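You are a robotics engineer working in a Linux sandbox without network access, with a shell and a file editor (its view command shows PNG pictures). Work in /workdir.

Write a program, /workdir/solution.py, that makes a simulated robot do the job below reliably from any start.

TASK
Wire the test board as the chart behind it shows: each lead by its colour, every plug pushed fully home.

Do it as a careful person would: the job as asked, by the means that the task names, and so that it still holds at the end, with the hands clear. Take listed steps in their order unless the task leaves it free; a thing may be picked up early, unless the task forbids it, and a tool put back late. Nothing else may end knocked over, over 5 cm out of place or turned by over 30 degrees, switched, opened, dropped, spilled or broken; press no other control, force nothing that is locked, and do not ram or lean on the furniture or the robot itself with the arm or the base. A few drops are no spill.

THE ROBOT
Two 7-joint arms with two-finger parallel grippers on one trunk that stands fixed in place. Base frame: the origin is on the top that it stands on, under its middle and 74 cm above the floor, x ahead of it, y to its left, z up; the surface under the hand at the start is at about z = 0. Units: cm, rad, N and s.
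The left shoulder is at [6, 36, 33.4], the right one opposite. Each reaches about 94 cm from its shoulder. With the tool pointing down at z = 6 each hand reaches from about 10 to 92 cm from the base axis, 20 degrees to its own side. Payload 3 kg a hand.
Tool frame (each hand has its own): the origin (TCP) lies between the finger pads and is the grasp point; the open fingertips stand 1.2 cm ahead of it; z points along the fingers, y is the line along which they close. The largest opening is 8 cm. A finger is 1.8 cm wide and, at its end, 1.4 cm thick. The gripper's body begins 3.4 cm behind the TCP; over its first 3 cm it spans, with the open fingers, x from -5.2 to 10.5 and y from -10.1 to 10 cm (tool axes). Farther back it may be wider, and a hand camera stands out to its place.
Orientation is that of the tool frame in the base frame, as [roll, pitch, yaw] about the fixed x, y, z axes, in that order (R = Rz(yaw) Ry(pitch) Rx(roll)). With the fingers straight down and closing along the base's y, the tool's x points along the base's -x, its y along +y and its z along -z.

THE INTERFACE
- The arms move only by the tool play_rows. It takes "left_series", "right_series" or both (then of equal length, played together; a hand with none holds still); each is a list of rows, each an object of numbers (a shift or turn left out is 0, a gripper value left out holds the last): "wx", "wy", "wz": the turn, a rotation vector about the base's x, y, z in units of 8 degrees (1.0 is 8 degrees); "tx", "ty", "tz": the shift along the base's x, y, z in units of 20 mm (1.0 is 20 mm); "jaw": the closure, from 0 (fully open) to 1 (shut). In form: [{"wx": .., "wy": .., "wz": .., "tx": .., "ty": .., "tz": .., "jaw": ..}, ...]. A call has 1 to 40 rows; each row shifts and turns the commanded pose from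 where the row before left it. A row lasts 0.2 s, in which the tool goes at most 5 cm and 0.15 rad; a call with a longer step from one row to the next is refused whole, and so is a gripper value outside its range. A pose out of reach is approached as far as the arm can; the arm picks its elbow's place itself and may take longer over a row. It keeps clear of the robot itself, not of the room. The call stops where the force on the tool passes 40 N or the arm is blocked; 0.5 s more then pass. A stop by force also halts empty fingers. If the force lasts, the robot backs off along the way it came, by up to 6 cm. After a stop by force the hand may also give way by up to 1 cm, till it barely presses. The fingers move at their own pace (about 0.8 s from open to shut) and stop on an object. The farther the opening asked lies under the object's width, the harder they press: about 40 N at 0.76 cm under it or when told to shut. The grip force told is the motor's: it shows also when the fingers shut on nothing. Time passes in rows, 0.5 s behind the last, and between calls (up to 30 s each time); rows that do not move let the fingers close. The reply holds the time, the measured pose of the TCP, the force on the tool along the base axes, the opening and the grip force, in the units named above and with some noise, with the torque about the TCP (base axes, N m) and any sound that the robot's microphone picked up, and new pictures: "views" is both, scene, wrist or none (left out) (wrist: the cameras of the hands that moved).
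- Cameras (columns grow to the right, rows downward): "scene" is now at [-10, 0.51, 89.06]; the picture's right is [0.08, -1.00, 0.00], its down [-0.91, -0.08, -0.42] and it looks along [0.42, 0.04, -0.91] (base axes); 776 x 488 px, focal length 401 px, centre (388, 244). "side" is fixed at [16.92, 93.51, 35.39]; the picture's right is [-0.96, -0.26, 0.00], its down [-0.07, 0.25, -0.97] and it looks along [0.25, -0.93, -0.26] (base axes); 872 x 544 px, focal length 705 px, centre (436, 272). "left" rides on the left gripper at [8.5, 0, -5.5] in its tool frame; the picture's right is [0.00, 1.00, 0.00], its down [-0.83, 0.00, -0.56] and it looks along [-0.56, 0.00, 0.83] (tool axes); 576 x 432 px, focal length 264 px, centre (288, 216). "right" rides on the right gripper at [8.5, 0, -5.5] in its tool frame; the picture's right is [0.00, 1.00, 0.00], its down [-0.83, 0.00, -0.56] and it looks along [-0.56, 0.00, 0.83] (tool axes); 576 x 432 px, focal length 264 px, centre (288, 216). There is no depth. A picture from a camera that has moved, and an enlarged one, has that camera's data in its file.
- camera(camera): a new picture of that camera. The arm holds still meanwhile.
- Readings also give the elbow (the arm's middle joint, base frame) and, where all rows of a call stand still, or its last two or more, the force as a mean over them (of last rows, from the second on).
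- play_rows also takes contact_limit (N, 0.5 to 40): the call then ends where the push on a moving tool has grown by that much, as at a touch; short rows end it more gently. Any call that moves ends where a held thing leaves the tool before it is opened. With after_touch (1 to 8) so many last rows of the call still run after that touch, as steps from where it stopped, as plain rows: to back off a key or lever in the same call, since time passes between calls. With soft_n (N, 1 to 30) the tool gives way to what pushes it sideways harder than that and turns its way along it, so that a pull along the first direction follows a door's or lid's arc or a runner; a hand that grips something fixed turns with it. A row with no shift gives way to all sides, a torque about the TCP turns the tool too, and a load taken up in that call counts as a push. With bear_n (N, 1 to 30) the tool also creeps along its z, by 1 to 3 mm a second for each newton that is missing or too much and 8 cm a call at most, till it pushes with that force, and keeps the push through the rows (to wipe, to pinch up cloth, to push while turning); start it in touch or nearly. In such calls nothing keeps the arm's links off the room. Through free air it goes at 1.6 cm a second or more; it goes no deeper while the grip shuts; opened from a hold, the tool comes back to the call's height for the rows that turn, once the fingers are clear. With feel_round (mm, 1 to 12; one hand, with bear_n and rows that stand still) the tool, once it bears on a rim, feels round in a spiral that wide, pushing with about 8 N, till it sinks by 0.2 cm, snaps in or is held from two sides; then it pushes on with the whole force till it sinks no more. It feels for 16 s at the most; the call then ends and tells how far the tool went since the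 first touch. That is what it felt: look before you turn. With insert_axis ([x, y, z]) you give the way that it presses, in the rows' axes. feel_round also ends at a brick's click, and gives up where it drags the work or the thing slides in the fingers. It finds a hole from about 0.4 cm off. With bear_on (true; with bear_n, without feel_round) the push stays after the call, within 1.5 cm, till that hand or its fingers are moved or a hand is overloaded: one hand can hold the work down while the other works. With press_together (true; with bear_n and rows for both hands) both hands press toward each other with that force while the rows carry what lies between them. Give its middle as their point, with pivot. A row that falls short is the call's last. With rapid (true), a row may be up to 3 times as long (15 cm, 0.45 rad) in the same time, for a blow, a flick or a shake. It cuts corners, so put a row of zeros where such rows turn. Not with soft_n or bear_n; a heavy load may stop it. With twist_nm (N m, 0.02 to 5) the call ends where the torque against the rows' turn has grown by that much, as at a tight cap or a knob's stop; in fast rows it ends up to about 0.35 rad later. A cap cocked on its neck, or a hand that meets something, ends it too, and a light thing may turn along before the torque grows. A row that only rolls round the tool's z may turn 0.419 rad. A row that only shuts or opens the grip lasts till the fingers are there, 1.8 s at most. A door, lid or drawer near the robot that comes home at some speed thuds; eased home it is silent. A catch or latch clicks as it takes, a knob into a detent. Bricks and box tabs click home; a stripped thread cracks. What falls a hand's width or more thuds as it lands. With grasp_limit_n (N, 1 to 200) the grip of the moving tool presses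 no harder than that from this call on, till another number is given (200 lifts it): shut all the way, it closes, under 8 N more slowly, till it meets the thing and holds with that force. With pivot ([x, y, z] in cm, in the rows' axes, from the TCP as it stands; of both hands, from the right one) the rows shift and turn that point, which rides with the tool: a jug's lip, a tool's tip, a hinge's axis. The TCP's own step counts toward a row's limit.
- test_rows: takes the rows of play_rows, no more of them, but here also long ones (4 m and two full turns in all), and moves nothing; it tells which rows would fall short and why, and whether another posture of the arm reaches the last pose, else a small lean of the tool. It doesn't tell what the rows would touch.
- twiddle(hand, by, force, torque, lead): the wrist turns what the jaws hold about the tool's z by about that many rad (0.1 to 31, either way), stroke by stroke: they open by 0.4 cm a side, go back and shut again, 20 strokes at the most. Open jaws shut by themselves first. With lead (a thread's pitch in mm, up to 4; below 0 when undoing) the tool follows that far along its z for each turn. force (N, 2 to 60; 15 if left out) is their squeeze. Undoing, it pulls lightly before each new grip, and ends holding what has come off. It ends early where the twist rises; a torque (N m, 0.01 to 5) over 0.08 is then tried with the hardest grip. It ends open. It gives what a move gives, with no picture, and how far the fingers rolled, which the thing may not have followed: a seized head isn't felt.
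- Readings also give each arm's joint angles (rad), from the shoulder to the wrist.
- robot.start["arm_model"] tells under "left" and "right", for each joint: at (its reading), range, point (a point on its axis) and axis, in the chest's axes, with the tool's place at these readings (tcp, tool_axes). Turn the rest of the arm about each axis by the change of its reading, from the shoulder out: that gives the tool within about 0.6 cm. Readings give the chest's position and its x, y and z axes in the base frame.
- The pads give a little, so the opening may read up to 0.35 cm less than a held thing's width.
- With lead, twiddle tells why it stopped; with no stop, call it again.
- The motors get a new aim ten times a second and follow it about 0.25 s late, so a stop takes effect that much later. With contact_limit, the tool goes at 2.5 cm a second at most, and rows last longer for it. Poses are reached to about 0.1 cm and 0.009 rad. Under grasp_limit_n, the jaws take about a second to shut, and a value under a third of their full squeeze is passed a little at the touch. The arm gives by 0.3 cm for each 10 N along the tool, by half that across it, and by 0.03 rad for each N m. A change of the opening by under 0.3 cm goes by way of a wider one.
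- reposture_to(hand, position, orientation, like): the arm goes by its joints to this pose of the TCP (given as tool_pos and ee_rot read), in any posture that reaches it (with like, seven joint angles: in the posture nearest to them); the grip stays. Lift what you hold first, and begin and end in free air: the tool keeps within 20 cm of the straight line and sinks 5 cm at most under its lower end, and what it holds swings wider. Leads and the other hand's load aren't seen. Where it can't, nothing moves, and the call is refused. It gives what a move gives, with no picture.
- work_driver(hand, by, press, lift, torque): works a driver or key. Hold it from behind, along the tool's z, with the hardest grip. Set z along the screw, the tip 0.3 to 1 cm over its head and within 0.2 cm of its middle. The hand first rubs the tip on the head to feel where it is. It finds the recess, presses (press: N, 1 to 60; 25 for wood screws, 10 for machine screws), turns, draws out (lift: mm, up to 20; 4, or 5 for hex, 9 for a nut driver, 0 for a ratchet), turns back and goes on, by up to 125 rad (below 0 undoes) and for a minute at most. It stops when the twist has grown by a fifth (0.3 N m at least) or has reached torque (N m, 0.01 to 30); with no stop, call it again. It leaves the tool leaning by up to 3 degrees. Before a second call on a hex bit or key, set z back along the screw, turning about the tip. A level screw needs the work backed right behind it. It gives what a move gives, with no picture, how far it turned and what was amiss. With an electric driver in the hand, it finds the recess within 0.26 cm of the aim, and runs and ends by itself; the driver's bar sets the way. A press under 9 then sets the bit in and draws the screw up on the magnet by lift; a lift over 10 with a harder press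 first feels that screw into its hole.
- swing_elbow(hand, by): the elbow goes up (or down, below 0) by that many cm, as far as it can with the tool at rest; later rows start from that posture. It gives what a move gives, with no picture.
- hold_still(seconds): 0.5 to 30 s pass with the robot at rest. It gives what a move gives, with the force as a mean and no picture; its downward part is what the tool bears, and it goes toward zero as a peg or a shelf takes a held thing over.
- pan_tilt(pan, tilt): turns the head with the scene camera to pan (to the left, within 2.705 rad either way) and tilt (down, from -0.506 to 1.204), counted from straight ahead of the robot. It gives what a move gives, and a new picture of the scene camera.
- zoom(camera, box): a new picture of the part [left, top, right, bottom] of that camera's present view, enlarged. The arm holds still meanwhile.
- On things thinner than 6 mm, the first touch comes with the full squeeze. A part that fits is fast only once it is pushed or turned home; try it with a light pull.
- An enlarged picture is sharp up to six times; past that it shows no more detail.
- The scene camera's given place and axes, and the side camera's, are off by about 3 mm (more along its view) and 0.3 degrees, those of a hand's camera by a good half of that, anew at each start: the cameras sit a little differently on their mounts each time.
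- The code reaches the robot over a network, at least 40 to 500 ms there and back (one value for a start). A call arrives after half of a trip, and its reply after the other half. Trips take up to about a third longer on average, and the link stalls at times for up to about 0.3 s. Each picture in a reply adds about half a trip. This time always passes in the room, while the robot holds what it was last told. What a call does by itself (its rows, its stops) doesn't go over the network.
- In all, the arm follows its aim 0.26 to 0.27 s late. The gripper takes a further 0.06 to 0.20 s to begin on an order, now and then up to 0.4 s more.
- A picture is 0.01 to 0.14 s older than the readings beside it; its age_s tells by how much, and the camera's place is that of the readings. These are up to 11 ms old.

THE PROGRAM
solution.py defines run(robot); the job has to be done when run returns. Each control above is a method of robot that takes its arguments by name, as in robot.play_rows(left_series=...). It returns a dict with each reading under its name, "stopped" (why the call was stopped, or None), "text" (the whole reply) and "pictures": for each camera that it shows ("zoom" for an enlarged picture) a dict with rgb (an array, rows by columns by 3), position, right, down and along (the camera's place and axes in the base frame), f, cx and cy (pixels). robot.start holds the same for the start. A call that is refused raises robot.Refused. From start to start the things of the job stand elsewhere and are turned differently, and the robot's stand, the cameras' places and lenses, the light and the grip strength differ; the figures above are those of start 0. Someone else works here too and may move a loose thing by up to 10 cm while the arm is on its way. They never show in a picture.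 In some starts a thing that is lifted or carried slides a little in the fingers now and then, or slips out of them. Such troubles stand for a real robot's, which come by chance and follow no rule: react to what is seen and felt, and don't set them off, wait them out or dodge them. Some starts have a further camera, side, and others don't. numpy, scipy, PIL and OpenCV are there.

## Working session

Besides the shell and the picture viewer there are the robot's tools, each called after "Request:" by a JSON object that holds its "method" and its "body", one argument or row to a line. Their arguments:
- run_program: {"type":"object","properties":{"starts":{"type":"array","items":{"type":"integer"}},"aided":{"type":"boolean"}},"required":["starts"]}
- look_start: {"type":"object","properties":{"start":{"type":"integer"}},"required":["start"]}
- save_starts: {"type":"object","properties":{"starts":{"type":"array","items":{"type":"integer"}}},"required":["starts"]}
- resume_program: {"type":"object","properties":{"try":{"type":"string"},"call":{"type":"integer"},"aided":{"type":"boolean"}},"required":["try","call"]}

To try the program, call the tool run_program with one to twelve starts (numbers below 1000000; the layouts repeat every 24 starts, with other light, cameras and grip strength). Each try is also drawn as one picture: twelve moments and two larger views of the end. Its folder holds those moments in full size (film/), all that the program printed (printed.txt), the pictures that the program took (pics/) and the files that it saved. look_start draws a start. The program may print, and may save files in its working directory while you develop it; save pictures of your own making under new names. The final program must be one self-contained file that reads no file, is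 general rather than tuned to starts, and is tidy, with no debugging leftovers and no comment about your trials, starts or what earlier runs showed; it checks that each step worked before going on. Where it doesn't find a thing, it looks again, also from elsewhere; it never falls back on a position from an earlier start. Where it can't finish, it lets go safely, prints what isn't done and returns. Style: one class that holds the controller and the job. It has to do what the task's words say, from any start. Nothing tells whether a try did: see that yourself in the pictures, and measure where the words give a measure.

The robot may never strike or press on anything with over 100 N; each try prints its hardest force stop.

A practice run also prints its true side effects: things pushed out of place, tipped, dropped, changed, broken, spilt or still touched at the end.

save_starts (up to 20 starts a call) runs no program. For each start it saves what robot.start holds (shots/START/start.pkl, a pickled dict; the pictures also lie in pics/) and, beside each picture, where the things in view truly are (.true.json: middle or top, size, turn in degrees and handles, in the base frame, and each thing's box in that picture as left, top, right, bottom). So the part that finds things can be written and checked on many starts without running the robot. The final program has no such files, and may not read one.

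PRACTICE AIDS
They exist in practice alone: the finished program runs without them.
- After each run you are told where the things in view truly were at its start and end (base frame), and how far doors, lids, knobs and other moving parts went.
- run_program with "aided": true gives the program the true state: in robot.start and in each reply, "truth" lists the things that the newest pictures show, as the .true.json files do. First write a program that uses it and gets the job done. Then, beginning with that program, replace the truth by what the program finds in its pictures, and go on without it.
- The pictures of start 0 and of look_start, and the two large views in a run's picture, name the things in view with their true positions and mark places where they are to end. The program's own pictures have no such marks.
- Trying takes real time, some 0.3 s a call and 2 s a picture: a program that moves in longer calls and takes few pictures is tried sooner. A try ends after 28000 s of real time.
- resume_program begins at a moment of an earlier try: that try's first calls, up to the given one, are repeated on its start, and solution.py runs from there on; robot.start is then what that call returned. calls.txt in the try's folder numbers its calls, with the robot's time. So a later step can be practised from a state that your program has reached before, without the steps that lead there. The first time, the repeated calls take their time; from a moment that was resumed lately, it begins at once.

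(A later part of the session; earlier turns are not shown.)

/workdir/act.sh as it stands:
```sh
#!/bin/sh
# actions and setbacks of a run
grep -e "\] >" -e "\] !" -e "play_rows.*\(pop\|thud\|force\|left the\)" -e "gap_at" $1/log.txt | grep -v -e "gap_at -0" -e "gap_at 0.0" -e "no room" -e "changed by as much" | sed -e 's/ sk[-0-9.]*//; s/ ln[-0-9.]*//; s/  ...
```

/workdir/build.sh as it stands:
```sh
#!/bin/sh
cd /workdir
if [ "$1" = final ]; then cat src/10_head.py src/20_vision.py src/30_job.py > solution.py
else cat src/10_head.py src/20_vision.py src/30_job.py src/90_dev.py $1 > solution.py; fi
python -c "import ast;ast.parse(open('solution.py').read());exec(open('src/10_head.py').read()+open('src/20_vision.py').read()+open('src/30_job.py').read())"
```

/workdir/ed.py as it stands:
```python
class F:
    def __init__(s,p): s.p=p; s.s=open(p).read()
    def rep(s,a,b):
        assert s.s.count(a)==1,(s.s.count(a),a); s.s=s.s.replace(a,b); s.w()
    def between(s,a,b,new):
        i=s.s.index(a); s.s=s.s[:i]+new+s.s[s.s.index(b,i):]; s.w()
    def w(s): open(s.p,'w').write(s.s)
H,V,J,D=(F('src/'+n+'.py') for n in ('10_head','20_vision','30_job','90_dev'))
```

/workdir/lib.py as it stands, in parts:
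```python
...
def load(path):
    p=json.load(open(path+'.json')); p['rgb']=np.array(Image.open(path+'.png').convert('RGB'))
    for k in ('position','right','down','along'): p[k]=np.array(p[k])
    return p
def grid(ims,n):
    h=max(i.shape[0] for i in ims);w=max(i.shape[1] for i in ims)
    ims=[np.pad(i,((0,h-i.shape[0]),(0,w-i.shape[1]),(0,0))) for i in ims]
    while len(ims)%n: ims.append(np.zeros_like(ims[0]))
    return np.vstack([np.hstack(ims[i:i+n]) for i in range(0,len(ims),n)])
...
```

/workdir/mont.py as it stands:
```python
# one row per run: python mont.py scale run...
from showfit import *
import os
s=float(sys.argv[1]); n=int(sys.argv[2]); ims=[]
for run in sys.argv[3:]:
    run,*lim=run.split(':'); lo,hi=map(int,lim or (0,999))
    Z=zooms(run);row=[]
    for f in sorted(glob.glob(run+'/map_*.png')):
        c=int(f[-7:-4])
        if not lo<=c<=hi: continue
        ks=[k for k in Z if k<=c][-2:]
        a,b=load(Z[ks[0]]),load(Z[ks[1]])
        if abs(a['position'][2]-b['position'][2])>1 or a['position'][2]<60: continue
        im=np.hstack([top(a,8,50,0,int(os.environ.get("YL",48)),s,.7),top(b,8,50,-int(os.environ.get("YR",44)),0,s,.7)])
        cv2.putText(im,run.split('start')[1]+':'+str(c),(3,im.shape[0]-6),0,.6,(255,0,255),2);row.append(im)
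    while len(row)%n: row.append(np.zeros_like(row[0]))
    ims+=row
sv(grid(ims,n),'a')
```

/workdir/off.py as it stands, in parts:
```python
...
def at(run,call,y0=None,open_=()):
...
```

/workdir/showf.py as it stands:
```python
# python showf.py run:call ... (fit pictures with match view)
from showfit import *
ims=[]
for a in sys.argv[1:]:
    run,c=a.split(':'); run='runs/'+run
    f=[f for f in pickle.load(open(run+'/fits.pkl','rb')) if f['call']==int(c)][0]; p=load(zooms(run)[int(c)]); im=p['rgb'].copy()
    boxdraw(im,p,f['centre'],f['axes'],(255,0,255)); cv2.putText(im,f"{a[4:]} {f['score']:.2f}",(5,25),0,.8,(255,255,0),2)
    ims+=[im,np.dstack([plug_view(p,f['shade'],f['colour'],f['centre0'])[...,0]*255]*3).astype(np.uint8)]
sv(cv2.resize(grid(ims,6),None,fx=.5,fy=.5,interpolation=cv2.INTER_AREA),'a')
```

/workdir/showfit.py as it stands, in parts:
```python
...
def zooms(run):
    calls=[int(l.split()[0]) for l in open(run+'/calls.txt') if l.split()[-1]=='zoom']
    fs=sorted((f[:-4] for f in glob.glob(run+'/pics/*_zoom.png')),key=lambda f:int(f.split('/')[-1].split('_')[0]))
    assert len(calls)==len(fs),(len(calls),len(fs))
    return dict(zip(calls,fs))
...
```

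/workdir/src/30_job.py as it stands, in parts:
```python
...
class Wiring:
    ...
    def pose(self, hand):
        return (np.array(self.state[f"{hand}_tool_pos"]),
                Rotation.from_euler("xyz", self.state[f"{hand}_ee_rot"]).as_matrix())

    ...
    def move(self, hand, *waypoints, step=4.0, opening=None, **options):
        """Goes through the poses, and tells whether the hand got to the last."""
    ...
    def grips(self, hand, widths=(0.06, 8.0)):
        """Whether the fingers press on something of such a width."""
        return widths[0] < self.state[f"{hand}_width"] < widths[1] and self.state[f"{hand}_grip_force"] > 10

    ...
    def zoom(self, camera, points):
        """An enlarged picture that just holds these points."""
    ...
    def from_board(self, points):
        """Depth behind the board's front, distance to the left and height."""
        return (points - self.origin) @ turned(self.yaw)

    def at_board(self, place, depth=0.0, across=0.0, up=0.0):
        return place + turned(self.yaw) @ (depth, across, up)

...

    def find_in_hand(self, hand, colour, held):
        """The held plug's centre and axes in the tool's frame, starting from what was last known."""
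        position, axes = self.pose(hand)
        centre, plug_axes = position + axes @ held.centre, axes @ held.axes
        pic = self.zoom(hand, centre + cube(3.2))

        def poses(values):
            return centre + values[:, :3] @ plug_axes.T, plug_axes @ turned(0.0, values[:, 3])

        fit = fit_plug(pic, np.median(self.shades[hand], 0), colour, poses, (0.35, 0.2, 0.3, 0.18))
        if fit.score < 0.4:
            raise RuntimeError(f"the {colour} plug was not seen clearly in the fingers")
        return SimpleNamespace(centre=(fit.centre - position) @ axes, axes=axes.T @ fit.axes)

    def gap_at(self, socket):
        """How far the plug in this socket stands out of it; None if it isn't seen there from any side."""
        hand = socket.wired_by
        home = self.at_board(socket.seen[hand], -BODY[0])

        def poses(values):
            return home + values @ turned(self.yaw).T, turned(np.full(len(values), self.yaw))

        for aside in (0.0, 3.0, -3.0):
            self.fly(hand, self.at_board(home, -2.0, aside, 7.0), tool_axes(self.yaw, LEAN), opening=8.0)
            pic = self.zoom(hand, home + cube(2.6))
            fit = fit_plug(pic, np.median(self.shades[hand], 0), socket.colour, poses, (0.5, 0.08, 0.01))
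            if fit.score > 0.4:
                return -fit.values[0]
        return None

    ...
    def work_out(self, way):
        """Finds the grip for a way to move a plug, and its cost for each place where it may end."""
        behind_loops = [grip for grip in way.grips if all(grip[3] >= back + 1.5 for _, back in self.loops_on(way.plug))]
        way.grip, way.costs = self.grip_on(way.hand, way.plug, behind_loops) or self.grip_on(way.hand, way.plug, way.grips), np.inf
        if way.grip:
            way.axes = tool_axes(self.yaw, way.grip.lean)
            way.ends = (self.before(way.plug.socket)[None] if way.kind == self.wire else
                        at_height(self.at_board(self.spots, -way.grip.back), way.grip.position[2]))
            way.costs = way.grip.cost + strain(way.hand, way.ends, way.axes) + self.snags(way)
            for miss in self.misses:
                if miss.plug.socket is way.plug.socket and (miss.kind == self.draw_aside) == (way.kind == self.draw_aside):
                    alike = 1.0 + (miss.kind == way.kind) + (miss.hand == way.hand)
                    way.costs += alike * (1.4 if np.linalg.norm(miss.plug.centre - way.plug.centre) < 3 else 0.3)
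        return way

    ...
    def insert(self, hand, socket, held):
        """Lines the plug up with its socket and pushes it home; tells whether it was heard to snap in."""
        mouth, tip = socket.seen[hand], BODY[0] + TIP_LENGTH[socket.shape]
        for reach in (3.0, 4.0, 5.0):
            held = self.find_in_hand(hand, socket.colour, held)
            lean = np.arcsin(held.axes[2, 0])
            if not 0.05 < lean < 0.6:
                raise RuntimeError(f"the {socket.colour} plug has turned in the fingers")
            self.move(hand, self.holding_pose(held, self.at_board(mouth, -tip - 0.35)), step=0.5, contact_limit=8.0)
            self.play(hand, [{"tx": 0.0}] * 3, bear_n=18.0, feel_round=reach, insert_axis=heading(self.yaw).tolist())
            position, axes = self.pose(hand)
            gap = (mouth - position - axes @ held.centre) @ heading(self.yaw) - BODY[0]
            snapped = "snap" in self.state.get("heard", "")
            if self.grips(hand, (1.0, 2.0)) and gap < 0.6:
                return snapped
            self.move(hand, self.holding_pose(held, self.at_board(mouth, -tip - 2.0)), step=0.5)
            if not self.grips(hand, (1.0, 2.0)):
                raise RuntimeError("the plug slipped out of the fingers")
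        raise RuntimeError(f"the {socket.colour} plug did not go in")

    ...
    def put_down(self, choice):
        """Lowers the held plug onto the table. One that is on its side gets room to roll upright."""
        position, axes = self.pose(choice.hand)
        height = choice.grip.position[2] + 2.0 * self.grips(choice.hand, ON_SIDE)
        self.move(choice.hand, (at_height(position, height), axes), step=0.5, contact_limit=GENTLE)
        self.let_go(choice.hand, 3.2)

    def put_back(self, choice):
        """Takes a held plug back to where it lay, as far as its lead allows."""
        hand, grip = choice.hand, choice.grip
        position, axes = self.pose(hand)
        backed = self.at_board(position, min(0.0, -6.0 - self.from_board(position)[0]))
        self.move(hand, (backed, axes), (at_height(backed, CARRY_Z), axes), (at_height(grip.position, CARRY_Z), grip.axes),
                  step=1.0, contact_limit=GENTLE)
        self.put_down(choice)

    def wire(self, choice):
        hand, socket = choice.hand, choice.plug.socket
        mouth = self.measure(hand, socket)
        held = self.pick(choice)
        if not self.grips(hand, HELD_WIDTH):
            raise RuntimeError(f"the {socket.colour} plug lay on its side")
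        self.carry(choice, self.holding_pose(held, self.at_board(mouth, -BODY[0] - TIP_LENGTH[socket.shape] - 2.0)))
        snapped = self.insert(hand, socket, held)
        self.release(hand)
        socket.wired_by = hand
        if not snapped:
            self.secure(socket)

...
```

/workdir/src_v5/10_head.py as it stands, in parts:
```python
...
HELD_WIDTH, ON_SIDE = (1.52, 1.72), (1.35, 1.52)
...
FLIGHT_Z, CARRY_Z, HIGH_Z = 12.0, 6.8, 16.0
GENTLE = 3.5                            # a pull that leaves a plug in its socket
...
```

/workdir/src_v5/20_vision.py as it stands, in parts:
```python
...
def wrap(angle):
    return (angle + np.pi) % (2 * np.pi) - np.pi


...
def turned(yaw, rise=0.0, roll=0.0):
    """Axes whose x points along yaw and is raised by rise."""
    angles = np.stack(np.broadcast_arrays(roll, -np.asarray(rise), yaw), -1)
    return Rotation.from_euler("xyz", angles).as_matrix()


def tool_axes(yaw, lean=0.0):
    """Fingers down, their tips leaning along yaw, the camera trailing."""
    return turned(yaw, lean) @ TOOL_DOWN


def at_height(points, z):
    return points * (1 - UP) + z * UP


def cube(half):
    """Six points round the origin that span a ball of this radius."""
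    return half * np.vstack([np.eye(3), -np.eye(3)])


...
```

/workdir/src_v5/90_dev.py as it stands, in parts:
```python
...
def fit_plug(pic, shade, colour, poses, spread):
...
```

```bash
cd /workdir && python - <<'E'
from ed import *
J.between('    def find_in_hand(self','    def gap_at(','''    def find_in_hand(self, hand, colour, held):
        """The held plug's centre and axes in the tool's frame, starting from what was last known."""
        position, axes = self.pose(hand)
        fit = SimpleNamespace(centre=position + axes @ held.centre, axes=axes @ held.axes)
        pic = self.zoom(hand, fit.centre + cube(3.2))

        def poses(values):
            return fit.centre + values[:, :3] @ fit.axes.T, fit.axes @ turned(0.0, values[:, 3])

        for _ in range(3):
            fit = fit_plug(pic, np.median(self.shades[hand], 0), colour, poses, (0.35, 0.2, 0.3, 0.18))
            if (np.abs(fit.values[2:]) < (0.6, 0.2)).all():
                break
        if fit.score < 0.4:
            raise RuntimeError(f"the {colour} plug was not seen clearly in the fingers")
        return SimpleNamespace(centre=(fit.centre - position) @ axes, axes=axes.T @ fit.axes)

''')
J.rep('if not 0.05 < lean < 0.6:','if not 0.05 < lean < 0.8:')
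J.between('    def put_back(self, choice):','    def wire(self','''    def put_back(self, choice):
        """Takes a held plug back to where it lay, as far as its lead allows.

        One that is on its side is laid down at a new angle, which changes the twist in its cable.
        """
        hand, grip, end_axes = choice.hand, choice.grip, choice.grip.axes
        if self.grips(hand, ON_SIDE):
            outward = choice.plug.side * wrap(grip.yaw - self.yaw)
            end_axes = tool_axes(self.yaw + choice.plug.side * (1.3 if -0.6 < outward < 0.6 else -0.9 * (outward > 0)), grip.lean)
        position, axes = self.pose(hand)
        backed = self.at_board(position, min(0.0, -6.0 - self.from_board(position)[0]))
        self.move(hand, (backed, axes), (at_height(backed, CARRY_Z), axes), (at_height(grip.position, CARRY_Z), end_axes),
                  step=1.0, contact_limit=GENTLE)
        self.put_down(choice)

''')
J.rep('''                    way.costs += alike * (1.4 if np.linalg.norm(miss.plug.centre - way.plug.centre) < 3 else 0.3)
''','''                    moved = np.linalg.norm(miss.plug.centre - way.plug.centre) + 4 * abs(wrap(miss.plug.yaw - way.plug.yaw))
                    way.costs += alike * (1.4 if moved < 3.5 else 0.3)
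''')
E
cat > t6.py <<'E'
from showfit import *
import re
np.set_printoptions(precision=2,suppress=True)
for run in sys.argv[1:]:
    F=pickle.load(open(run+'/fits.pkl','rb')); Z=zooms(run); T={}
    for l in open(run+'/log.txt'):
        m=re.match(r'\[(\d+)\]\s+fit \[(.*?)\] (\S+) err \[(.*?)\] tilt (\d+) rise (\S+)',l)
        if m: T[int(m[1])]=(np.array(m[2].split(),float),np.array(m[4].split(),float),int(m[5]))
    for f in F:
        if f['kind']!='find_in_hand' or f['call'] not in T: continue
        v,e,t=T[f['call']]
        if (np.abs(v[2:])<(.6,.2)).all(): continue
        true=f['centre']+.15*f['axes'][:,0]-e; p=load(Z[f['call']]); fit=SimpleNamespace(centre=f['centre0'],axes=f['axes0']); out=[]
        poses=lambda values:(fit.centre + values[:, :3] @ fit.axes.T, fit.axes @ turned(0.0, values[:, 3]))
        for _ in range(3):
            fit=fit_plug(p,f['shade'],f['colour'],poses,(0.35, 0.2, 0.3, 0.18))
            out.append(f"{np.degrees(np.arcsin(fit.axes[2,0]))-(t-90):.0f}° {(fit.centre+.15*fit.axes[:,0]-true)[[0,2]]} {fit.score:.2f}")
            if (np.abs(fit.values[2:]) < (0.6, 0.2)).all(): break
        print(run[-2:],f['call'],f['colour'][0],t-90,' | '.join(out))
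E
python t6.py runs/021_start39 runs/020_start{48,49,52,55}
```

```text
39 400 y -31 15° [0.35 0.11] 0.85 | 16° [-0.01  0.19] 0.83
39 404 y -16 0° [ 0.16 -0.12] 0.90 | 0° [ 0.15 -0.12] 0.91
39 427 y -48 24° [ 1.   -0.69] 0.78 | 24° [ 0.98 -0.68] 0.78
48 47 g -18 -1° [0.3  0.02] 0.80 | -1° [0.31 0.01] 0.79
48 161 w 9 2° [ 0.23 -0.04] 0.71
48 224 y -15 -0° [0.22 0.04] 0.92 | -0° [0.24 0.03] 0.93
48 252 y 17 -2° [0.17 0.07] 0.81 | -1° [0.17 0.07] 0.80
48 300 y 14 -2° [0.   0.09] 0.87 | -0° [0.05 0.07] 0.86
48 457 b 19 -4° [0.14 0.15] 0.80 | -3° [0.18 0.13] 0.81
49 64 r -16 -0° [ 0.17 -0.17] 0.91 | -0° [ 0.14 -0.16] 0.91
49 91 r -19 -2° [-0.03 -0.14] 0.87 | -2° [-0.07 -0.12] 0.88
49 149 w 9 3° [ 0.27 -0.27] 0.76 | 4° [ 0.34 -0.31] 0.78
49 217 w -21 1° [ 0.27 -0.25] 0.80 | 3° [ 0.44 -0.34] 0.82
49 294 b -18 -0° [0.07 0.12] 0.91 | -0° [0.05 0.13] 0.91
49 324 g 14 1° [-0.03  0.12] 0.89 | 1° [-0.07  0.12] 0.90
49 351 g 17 -2° [0.09 0.05] 0.83 | -1° [0.1  0.05] 0.83
49 412 y 19 -2° [ 0.01 -0.21] 0.81 | -1° [ 0.05 -0.23] 0.81
49 457 y -19 1° [ 0.11 -0.11] 0.87 | 1° [ 0.15 -0.13] 0.88
52 81 w -15 0° [ 0.25 -0.1 ] 0.79 | 1° [ 0.39 -0.17] 0.79
52 175 g -19 0° [ 0.18 -0.13] 0.86 | 0° [ 0.17 -0.13] 0.86
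52 254 b 26 -1° [ 0.13 -0.05] 0.78 | -0° [ 0.14 -0.05] 0.78
52 321 y 21 -5° [0.01 0.06] 0.83 | -4° [0.03 0.05] 0.82
52 479 b -20 -0° [0.06 0.  ] 0.89 | -0° [0.03 0.02] 0.89
55 31 g -15 0° [ 0.31 -0.06] 0.87 | 0° [ 0.33 -0.07] 0.87
55 84 b -19 1° [0.25 0.06] 0.89 | 1° [0.23 0.07] 0.89
```

```bash
cd /workdir && python showf.py 021_start39:400 021_start39:404 021_start39:427
```

```text
(no output)
```

View /workdir/v/a.png

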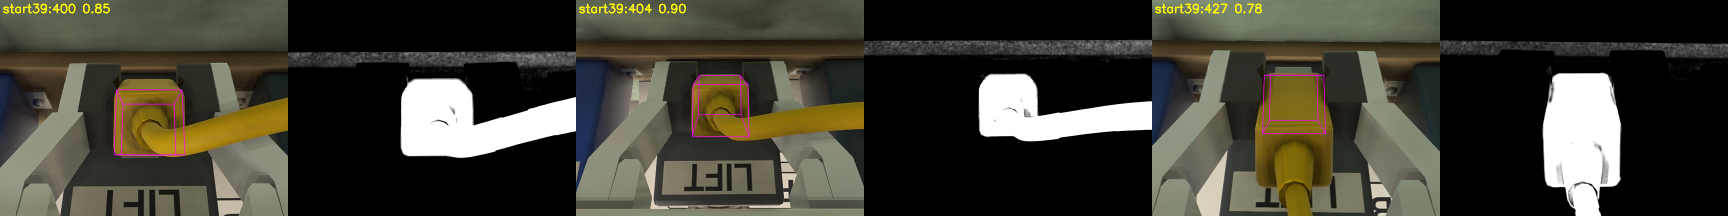

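```bash
cd /workdir && python - <<'E'
from ed import *
J.between('    def find_in_hand(self','    def gap_at(','''    def find_in_hand(self, hand, colour, held):
        """The held plug's centre and axes in the tool's frame, starting from what was last known."""
        position, axes = self.pose(hand)
        centre, plug_axes = position + axes @ held.centre, axes @ held.axes
        pic = self.zoom(hand, centre + cube(3.2))

        def poses(values):
            return centre + values[:, :3] @ plug_axes.T, plug_axes @ turned(0.0, values[:, 3])

        fit = fit_plug(pic, np.median(self.shades[hand], 0), colour, poses, (0.35, 0.2, 0.3, 0.18))
        if fit.score < 0.4:
            raise RuntimeError(f"the {colour} plug was not seen clearly in the fingers")
        return SimpleNamespace(centre=(fit.centre - position) @ axes, axes=axes.T @ fit.axes)

''')
E
./build.sh
```

```text
(no output)
```

Request:
{"method": "run_program", "body": {
  "starts": [63,87,68,56,62,70],
  "aided": true
}}

```text
start 63: the program ran to its end; ended at 1009 s after 404 calls; force stops 0; side effects: none; picture: runs/022_start63/film.png
truly, at the start (base frame, cm): green lead middle [17.5, 13.0, 0.5]; green plug middle [27.8, 20.1, 0.8], turned -77.0 degrees; green plug middle [28.2, 9.6, 1.0], turned -78.0 degrees; yellow lead middle [15.8, 1.4, 0.5]; yellow plug middle [27.2, 1.0, 0.8], turned -119.0 degrees; yellow plug middle [23.1, -8.6, 0.8], turned -120.0 degrees; blue lead middle [25.9, 33.8, 0.3]; blue plug middle [37.8, 34.6, 0.8], turned -112.0 degrees; blue plug middle [33.9, 24.9, 0.8], turned -112.0 degrees; white lead middle [23.5, 4.2, 0.3]; white plug middle [35.2, 4.0, 0.8], turned -118.0 degrees; white plug middle [30.7, -5.3, 0.8], turned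 -117.0 degrees; red lead middle [29.4, -17.0, 0.3]; red plug middle [40.9, -15.0, 0.8], turned -106.0 degrees; red plug middle [37.9, -25.0, 0.8], turned -106.0 degrees; wiring chart middle [63.5, 5.3, 13.3], turned -88.0 degrees
truly, at the end (base frame, cm): green lead middle [33.6, 19.5, 2.2]; green plug middle [43.7, 28.0, 4.1], turned -90.0 degrees; green plug middle [43.7, 11.6, 4.0], turned -90.0 degrees; yellow lead middle [33.8, -1.1, 2.0]; yellow plug middle [43.7, 8.3, 4.1], turned -89.0 degrees; yellow plug middle [43.7, -9.5, 4.0], turned -90.0 degrees; blue lead middle [33.5, 12.2, 1.8]; blue plug middle [43.7, 19.5, 4.0], turned -90.0 degrees; blue plug middle [43.7, 4.9, 4.0], turned -88.0 degrees; white lead middle [34.0, -8.2, 2.0]; white plug middle [43.7, 1.6, 4.0], turned -89.0 degrees; white plug middle [43.7, -18.0, 4.1], turned -90.0 degrees; red lead middle [35.1, -14.3, 1.8]; red plug middle [43.5, -1.7, 4.0], turned -88.0 degrees; red plug middle [43.6, -26.5, 4.0], turned -90.0 degrees
Trying again: the white plug is no longer where it was.
calls 404 time 1008.7 wired 10

start 87: the program ran to its end; ended at 2108 s after 793 calls; force stops 2, the hardest at 45 N; side effects: none; picture: runs/022_start87/film.png
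truly, at the start (base frame, cm): green lead middle [17.5, 13.0, 0.5]; green plug middle [27.8, 20.1, 0.8], turned -77.0 degrees; green plug middle [28.2, 9.6, 1.0], turned -78.0 degrees; yellow lead middle [15.8, 1.4, 0.5]; yellow plug middle [27.2, 1.0, 0.8], turned -119.0 degrees; yellow plug middle [23.1, -8.6, 0.8], turned -120.0 degrees; blue lead middle [25.9, 33.8, 0.3]; blue plug middle [37.8, 34.6, 0.8], turned -112.0 degrees; blue plug middle [33.9, 24.9, 0.8], turned -112.0 degrees; white lead middle [23.5, 4.2, 0.3]; white plug middle [35.2, 4.0, 0.8], turned -118.0 degrees; white plug middle [30.7, -5.3, 0.8], turned -117.0 degrees; red lead middle [29.4, -17.0, 0.3]; red plug middle [40.9, -15.0, 0.8], turned -106.0 degrees; red plug middle [37.9, -25.0, 0.8], turned -106.0 degrees; wiring chart middle [63.5, 5.3, 13.3], turned -88.0 degrees
truly, at the end (base frame, cm): green lead middle [34.0, 18.5, 2.0]; green plug middle [43.7, 28.0, 4.0], turned -89.0 degrees; green plug middle [35.2, 15.6, 1.2], turned -98.0 degrees; yellow lead middle [37.0, 3.1, 3.4]; yellow plug middle [43.7, 8.2, 4.0], turned -88.0 degrees; yellow plug middle [43.7, -9.5, 4.0], turned -91.0 degrees; blue lead middle [33.6, 12.5, 1.8]; blue plug middle [43.7, 19.5, 4.0], turned -90.0 degrees; blue plug middle [43.7, 5.0, 4.0], turned -90.0 degrees; white lead middle [34.0, -8.2, 1.8]; white plug middle [43.7, 1.7, 4.0], turned -89.0 degrees; white plug middle [43.7, -18.0, 4.0], turned -90.0 degrees; red lead middle [35.0, -14.2, 2.0]; red plug middle [43.5, -1.7, 4.0], turned -88.0 degrees; red plug middle [43.6, -26.5, 4.0], turned -90.0 degrees
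Trying again: the green lead was held back on its way.
Trying again: the green lead was held back on its way.
Trying again: the yellow lead was held back on its way.
Trying again: the green lead was held back on its way.
Trying again: the yellow lead was held back on its way.
Trying again: the fingers met something beside the yellow lead.
Trying again: the green lead was held back on its way.
Trying again: the yellow lead was held back on its way.
Trying again: the fingers closed to 0.51 cm on the yellow lead.
Trying again: the fingers closed to 0.76 cm on the yellow lead.
Trying again: the yellow plug is no longer where it was.
Trying again: the yellow plug is no longer where it was.
Trying again: the yellow plug is no longer where it was.
Trying again: the fingers closed to 0.31 cm on the yellow lead.
Trying again: the yellow plug is no longer where it was.
Trying again: the yellow plug is no longer where it was.
Trying again: the yellow plug is no longer where it was.
Trying again: the yellow plug is no longer where it was.
Trying again: the yellow plug is no longer where it was.
Trying again: the fingers closed to 2.69 cm on the yellow lead.
Trying again: the yellow lead was held back on its way.
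Trying again: the fingers met something beside the yellow lead.
Trying again: the fingers closed to 1.79 cm on the yellow lead.
Trying again: the green lead was held back on its way.
Trying again: the green plug lay on its side.
Trying again: the green plug lay on its side.
Not done: a green plug is not home.
calls 793 time 2107.8 wired 9

start 68: the program ran to its end; ended at 952 s after 400 calls; force stops 0; side effects: none; picture: runs/022_start68/film.png
truly, at the start (base frame, cm): green lead middle [29.2, 24.2, 0.3]; green plug middle [39.1, 30.8, 0.8], turned -82.0 degrees; green plug middle [40.5, 20.5, 0.8], turned -82.0 degrees; yellow lead middle [18.8, 6.2, 0.4]; yellow plug middle [29.9, 10.8, 0.8], turned -90.0 degrees; yellow plug middle [29.1, 1.6, 0.8], turned -89.0 degrees; blue lead middle [24.2, 38.3, 0.3]; blue plug middle [31.6, 47.5, 0.8], turned -65.0 degrees; blue plug middle [36.0, 38.1, 0.8], turned -65.0 degrees; white lead middle [24.3, 8.1, 0.3]; white plug middle [32.8, 16.0, 0.8], turned -78.0 degrees; white plug middle [36.2, 6.0, 0.8], turned -74.0 degrees; red lead middle [30.0, -24.0, 0.3]; red plug middle [38.2, -15.6, 0.8], turned -71.0 degrees; red plug middle [41.6, -25.4, 0.8], turned -71.0 degrees; wiring chart middle [62.7, 15.8, 13.3], turned -94.0 degrees
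truly, at the end (base frame, cm): green lead middle [33.7, 29.9, 1.9]; green plug middle [43.7, 38.0, 4.0], turned -90.0 degrees; green plug middle [43.7, 21.6, 4.0], turned -90.0 degrees; yellow lead middle [33.8, 9.7, 1.9]; yellow plug middle [43.6, 18.4, 4.0], turned -93.0 degrees; yellow plug middle [43.7, 0.5, 4.0], turned -90.0 degrees; blue lead middle [33.5, 22.3, 2.0]; blue plug middle [43.7, 29.5, 4.1], turned -90.0 degrees; blue plug middle [43.7, 15.0, 4.0], turned -90.0 degrees; white lead middle [34.0, 1.6, 1.9]; white plug middle [43.6, 11.6, 4.0], turned -86.0 degrees; white plug middle [43.7, -8.0, 4.1], turned -91.0 degrees; red lead middle [34.9, -4.0, 2.4]; red plug middle [43.6, 8.4, 4.0], turned -90.0 degrees; red plug middle [43.6, -16.5, 4.0], turned -90.0 degrees
calls 400 time 951.7 wired 10

start 56: the program ran to its end; ended at 893 s after 381 calls; force stops 0; side effects: none; picture: runs/022_start56/film.png
truly, at the start (base frame, cm): green lead middle [23.8, 16.1, 0.4]; green plug middle [33.9, 22.4, 0.8], turned -83.0 degrees; green plug middle [35.0, 12.1, 0.8], turned -84.0 degrees; yellow lead middle [27.7, -22.0, 0.4]; yellow plug middle [33.7, -11.8, 0.8], turned -56.0 degrees; yellow plug middle [39.6, -20.5, 0.8], turned -57.0 degrees; blue lead middle [28.8, 20.3, 0.3]; blue plug middle [36.3, 29.6, 0.8], turned -65.0 degrees; blue plug middle [40.7, 20.2, 0.8], turned -65.0 degrees; white lead middle [30.4, -8.1, 0.3]; white plug middle [40.9, -2.7, 0.8], turned -89.0 degrees; white plug middle [41.2, -13.1, 0.8], turned -87.0 degrees; red lead middle [26.6, -31.6, 0.4]; red plug middle [38.2, -29.1, 0.8], turned -105.0 degrees; red plug middle [35.5, -39.2, 0.8], turned -105.0 degrees; wiring chart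 middle [63.6, 3.2, 13.3], turned -89.0 degrees
truly, at the end (base frame, cm): green lead middle [33.6, 20.0, 2.0]; green plug middle [43.7, 28.0, 4.0], turned -90.0 degrees; green plug middle [43.7, 11.7, 4.0], turned -92.0 degrees; yellow lead middle [34.0, -2.4, 2.7]; yellow plug middle [43.7, 8.2, 4.0], turned -89.0 degrees; yellow plug middle [43.7, -9.5, 4.1], turned -90.0 degrees; blue lead middle [33.5, 12.0, 1.9]; blue plug middle [43.7, 19.5, 4.0], turned -90.0 degrees; blue plug middle [43.7, 4.9, 4.0], turned -87.0 degrees; white lead middle [34.0, -8.0, 1.8]; white plug middle [43.7, 1.7, 4.0], turned -90.0 degrees; white plug middle [43.7, -18.0, 3.9], turned -91.0 degrees; red lead middle [36.8, -16.3, 3.1]; red plug middle [39.0, -19.5, 2.9], turned 139.0 degrees; red plug middle [43.5, -26.4, 4.0], turned -94.0 degrees
Trying again: the red lead was held back on its way.
Not done: a red plug is not home.
calls 381 time 893.2 wired 9

start 62: the program ran to its end; ended at 984 s after 392 calls; force stops 1, the hardest at 40 N; side effects: none; picture: runs/022_start62/film.png
truly, at the start (base frame, cm): green lead middle [23.2, 24.3, 0.4]; green plug middle [35.0, 23.1, 0.8], turned -121.0 degrees; green plug middle [29.7, 14.5, 0.8], turned -121.0 degrees; yellow lead middle [17.2, -13.7, 0.4]; yellow plug middle [28.0, -8.8, 0.8], turned -91.0 degrees; yellow plug middle [27.8, -19.2, 0.8], turned -92.0 degrees; blue lead middle [25.3, 35.2, 0.4]; blue plug middle [36.2, 40.1, 0.8], turned -92.0 degrees; blue plug middle [35.8, 29.7, 0.8], turned -94.0 degrees; white lead middle [22.4, -0.2, 0.3]; white plug middle [30.4, 8.5, 0.8], turned -69.0 degrees; white plug middle [34.2, -1.2, 0.8], turned -69.0 degrees; red lead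 middle [21.1, -17.9, 0.3]; red plug middle [32.3, -14.6, 0.8], turned -99.0 degrees; red plug middle [30.7, -24.8, 0.8], turned -99.0 degrees; wiring chart middle [62.1, 10.5, 13.3], turned -88.0 degrees
truly, at the end (base frame, cm): green lead middle [37.0, 15.9, 2.6]; green plug middle [43.7, 28.0, 4.0], turned -89.0 degrees; green plug middle [43.7, 11.6, 4.0], turned -90.0 degrees; yellow lead middle [33.8, -0.4, 1.8]; yellow plug middle [43.7, 8.4, 4.0], turned -93.0 degrees; yellow plug middle [43.8, -9.5, 4.0], turned -90.0 degrees; blue lead middle [35.6, 14.5, 3.1]; blue plug middle [43.7, 19.5, 4.0], turned -90.0 degrees; blue plug middle [43.7, 5.0, 4.0], turned -91.0 degrees; white lead middle [34.0, -8.3, 1.9]; white plug middle [43.7, 1.6, 4.0], turned -87.0 degrees; white plug middle [43.7, -18.0, 4.1], turned -90.0 degrees; red lead middle [34.8, -13.9, 2.7]; red plug middle [43.6, -1.6, 4.0], turned -90.0 degrees; red plug middle [43.4, -26.4, 4.1], turned -92.0 degrees
calls 392 time 983.9 wired 10

start 70: the program ran to its end; ended at 1216 s after 540 calls; force stops 0; side effects: none; picture: runs/022_start70/film.png
truly, at the start (base frame, cm): green lead middle [25.7, 20.6, 0.4]; green plug middle [37.5, 20.4, 0.8], turned -116.0 degrees; green plug middle [32.9, 11.1, 0.8], turned -118.0 degrees; yellow lead middle [25.4, -8.7, 0.3]; yellow plug middle [32.8, 0.7, 0.8], turned -64.0 degrees; yellow plug middle [37.3, -8.7, 0.8], turned -64.0 degrees; blue lead middle [26.3, 24.9, 0.4]; blue plug middle [31.5, 35.1, 0.8], turned -54.0 degrees; blue plug middle [38.4, 27.1, 0.8], turned -59.0 degrees; white lead middle [30.1, 8.3, 0.3]; white plug middle [41.0, 13.0, 0.8], turned -94.0 degrees; white plug middle [40.5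, 2.6, 0.8], turned -93.0 degrees; red lead middle [28.5, -21.2, 0.3]; red plug middle [40.2, -21.0, 0.8], turned -116.0 degrees; red plug middle [35.7, -30.4, 0.8], turned -116.0 degrees; wiring chart middle [64.1, -1.0, 13.3], turned -89.0 degrees
truly, at the end (base frame, cm): green lead middle [37.6, 14.7, 2.7]; green plug middle [43.7, 28.0, 4.0], turned -89.0 degrees; green plug middle [43.7, 11.6, 4.0], turned -90.0 degrees; yellow lead middle [36.2, -1.3, 4.8]; yellow plug middle [43.6, 8.3, 4.0], turned -90.0 degrees; yellow plug middle [43.7, -9.5, 4.0], turned -90.0 degrees; blue lead middle [33.5, 12.2, 2.0]; blue plug middle [43.7, 19.5, 4.0], turned -89.0 degrees; blue plug middle [43.7, 5.0, 4.0], turned -90.0 degrees; white lead middle [35.7, -5.2, 2.0]; white plug middle [43.7, 1.7, 4.0], turned -90.0 degrees; white plug middle [43.7, -17.9, 4.0], turned -92.0 degrees; red lead middle [35.1, -14.2, 1.8]; red plug middle [43.6, -1.6, 4.0], turned -89.0 degrees; red plug middle [43.6, -26.5, 4.0], turned -90.0 degrees
Trying again: the left hand fell short of its aim.
Trying again: the yellow plug has turned in the fingers.
calls 540 time 1215.6 wired 10
```

```bash
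cd /workdir && ./act.sh runs/022_start87 | cut -c1-1100; echo; ./act.sh runs/022_start56; echo; ./act.sh runs/022_start63;  echo; ./act.sh runs/022_start62; echo; ./act.sh runs/022_start70; YL=34 YR=40 python mont.py 5 6 runs/022_start87:100:345 runs/022_start56:150:400
```

```text
[17]wR(31,-5) l 6.7>(20,-4) [34]WrR(38,-25) l 0.0 [59]WrL(42,-15) l -7.8 [84]yL(27,1) r 16.0>(22,13) [101]WwL(36,4) l 2.0 [127]WwR(24,-6) l -1.0 g2.7 [152]WbR(34,25) r 3.4 [177]WbL(38,31) r -7.1 [202]WyR(21,-10) l 10.6 [227]~yL(26,12) r 11.2>(26,2) bk4.0 g3.9 [242]~yL(31,2) l 13.2>(22,-2) bk5.0 g3.8 [257]WgL(26,17) r 9.0 [282]~gR(35,2) r 22.3>(23,19) bk4.0 g12.0 [288] !green lead was held back on its way [299]~gR(35,2) r 7.9>(17,19) bk10.0 g5.0 [305] !green lead was held back on its way [316]~yL(31,2) r 15.7>(21,4) bk6.0 g4.1 [322] !yellow lead was held back on its way [332]~gR(34,1) r 16.7>(17,19) bk10.0 g5.0 [338] !green lead was held back on its way [349]~yL(31,3) l 16.5>(15,-1) bk10.0 g5.1 [355] !yellow lead was held back on its way [365]~yL(31,3) l 30.9>(23,-2) bk4.0 g13.3 [373] !fingers met something beside the yellow lead [377]~gR(33,1) r 33.4>(14,17) bk11.0 g15.0 [383] !green lead was held back on its way [394]~yL(31,4) r 22.3>(17,-2) bk8.0 g6.1 [400] !yellow lead was held back on its way [410]WgR(32,1) l -1.5 [437]WyL(34,8) r 4.9 g12.9 [452] !fingersosed to 0.51 cm on the ye

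[17]gR(34,12) r 3.7>(24,4) [33]gL(33,22) r 2.4>(23,11) [50]WbR(40,20) r 0.4 [75]WbL(36,29) r -7.8 [100]gL(23,11) r 2.0>(26,19) [117]WgR(25,4) r 0.0 [143]WgL(27,20) r -8.0 [168]yR(39,-21) l 8.3>(27,-22) [185]yL(33,-12) l 2.4>(26,-1) [202]WwL(41,-3) l 0.2 [227]WwR(41,-13) l -7.6 [252]WyR(34,-21) l 5.1 lo [277]WyL(26,-0) l -3.0 [303]rR(31,-30) l 4.6>(38,-31) [319]WrR(38,-31) l 6.2 [344]~rL(38,-22) l 26.9>(17,-16) bk9.0 g10.4 [350] !red lead was held back on its way [357] play_rows left [39.9, 61.86, 41.92] [-0.6, 0.2, -0.1]  [361]check () 

[17]wR(30,-5) l 7.6>(20,-4) [34]WrR(38,-25) l 0.0 [59]WrL(41,-15) l -7.8 [84]yL(27,1) r 16.9>(20,13) [101]WwL(35,4) l 1.6 [127]WwR(23,-5) l -1.0 g2.5 [135] !white plug is no longer where it was [142]~wR(23,-5) l 2.4>(26,-5) bk3.0 g3.2 [157]WwR(29,-6) r -7.3 [183]WbR(33,25) r 3.4 [208]WbL(37,32) r -7.1 [233]WyR(23,-8) l 11.1 [258]~yL(24,13) r 11.6>(24,3) bk5.0 g4.2 [273]~yL(29,3) l 12.4>(21,-2) bk5.0 g3.8 [288]gR(26,-0) r -1.7>(23,12) [309]WyL(17,13) r -4.8 [334]WgR(24,12) r 0.7 [359]WgL(22,21) r -8.0 [380]check () 

[17]rL(32,-15) l 6.8>(25,-14) [33]yL(28,-9) l 3.4>(20,-10) [50]wR(34,-1) l 1.4>(25,-5) [67]WwL(31,8) r 1.7 [87]WwR(27,-7) l -8.0 [112]yL(21,-10) l 4.0>(26,-2) [117] play_rows left [20.32, -9.21, 1.4] [0.2, 0.3, 1.5] 3.2 [129]WyR(28,-19) l 2.5 [154]WyL(27,-1) l -5.5 [180]WrR(31,-25) l 0.0 [205]WrL(27,-12) l -7.8 [231]bR(36,29) r 5.7>(31,32) [248]WgR(30,14) r 5.0 [274]WgL(38,27) r -3.0 lo [299]bL(34,38) l 13.7>(38,44) [315]WbR(38,32) r 11.1 lo [340]WbL(33,32) r -8.0 [361]check () [372] gap_at 0.14 [372]press_home ({colour=red across=-28.07 home=False} 0.14) 

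[17]wR(40,3) r 1.6>(25,2) [33]yR(37,-9) l 1.5>(25,-8) [49]WrR(36,-30) l 0.0 [74]WrL(41,-21) l -7.8 [99]wR(26,1) r 3.3>(20,4) [116]WyR(25,-8) l 2.5 [118] ! measure the left hand fell short of its aim [118] !left hand fell short of its aim [122]WyL(32,0) l 3.5 [147]WyR(27,-10) r -4.8 [160] !yellow plug has turned in the fingers [170]WyR(28,-11) l -3.5 [195]gL(37,21) r 14.8>(29,25) [212]wL(40,13) r 11.9>(23,10) [229]bL(29,35) l 14.1>(38,49) g3.4 [246]bR(38,28) r 7.6>(35,35) [263]WgR(32,11) r 5.0 lo [288]WgL(29,32) r -8.0 [313]wR(23,3) l 10.1>(26,-7) [330]WwR(26,-6) l 10.4 [355]WwL(38,9) l 14.3 g10.8 lo [377] play_rows left [39.95, 61.79, 42.34] [0.7, -0.7, 0.0]  [379]check () [385] gap_at None [387] gap_at 0.11 [404]WyL(35,-3) l -0.1 g7.9 [425]bL(37,49) l 4.1>(38,44) [441]WbR(35,36) r 1.0 [466]WbL(34,31) r -8.0 [487]check () [490] gap_at 0.11 [492] gap_at 0.32 [492]press_home ({colour=white across=-0.16 home=False} 0.32 [515] gap_at 0.10 [520] gap_at 0.12 
```

View /workdir/v/a.png

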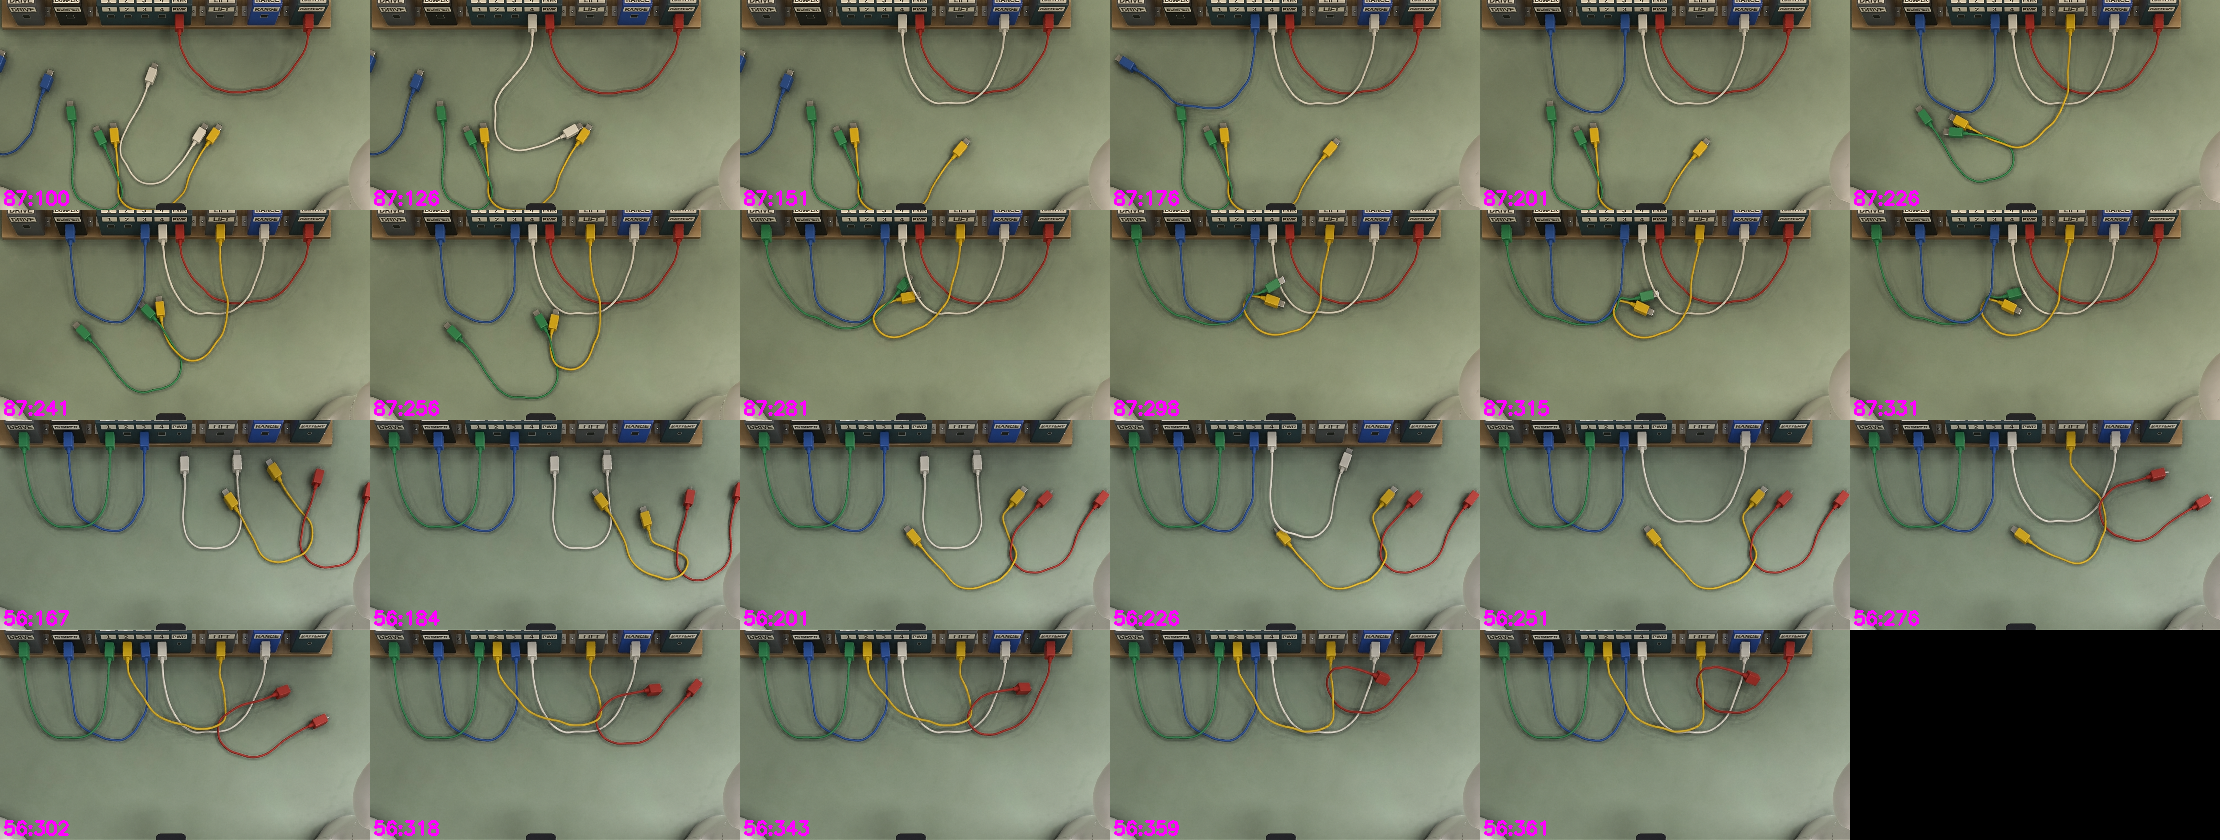

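```bash
cd /workdir && cat > cx.py <<'E'
# crossings at a survey: python cx.py run:call:x:y ...
from off import *
ims=[]
for a in sys.argv[1:]:
    run,c,x,y=a.split(':'); run='runs/'+run; c=int(c); x=float(x); y=float(y); w=at(run,c)
    Z=zooms(run); ks=[k for k in Z if k<=c and load(Z[k])['position'][2]>60][-2:]
    p=load(Z[ks[int(y<0)]]); p['position']=p['position']+w.scene_shift; s=18
    im=top(p,x-12,x+12,y-10,y+10,s,.7).copy()
    px=lambda q:(int((y+10-q[1])*s),int((x+12-q[0])*s))
    for q in w.plugs:
        for col,b in q.covers:
            pt=q.line[min(len(q.line)-1,int(round((b+2.5)*2)))]
            cv2.circle(im,px(pt),12,(255,0,255),1); cv2.putText(im,f"{col[0]}/{q.colour[0]}",(px(pt)[0]+14,px(pt)[1]),0,.5,(255,0,255),1)
    cv2.putText(im,a.split('start')[1],(3,15),0,.5,(255,255,0),1); ims.append(im)
sv(grid(ims,5),'a')
E
python cx.py 022_start87:16:20:5 022_start56:16:32:-25 022_start62:16:28:28 022_start70:16:28:26 022_start68:16:24:5
```

```text
(no output)
```

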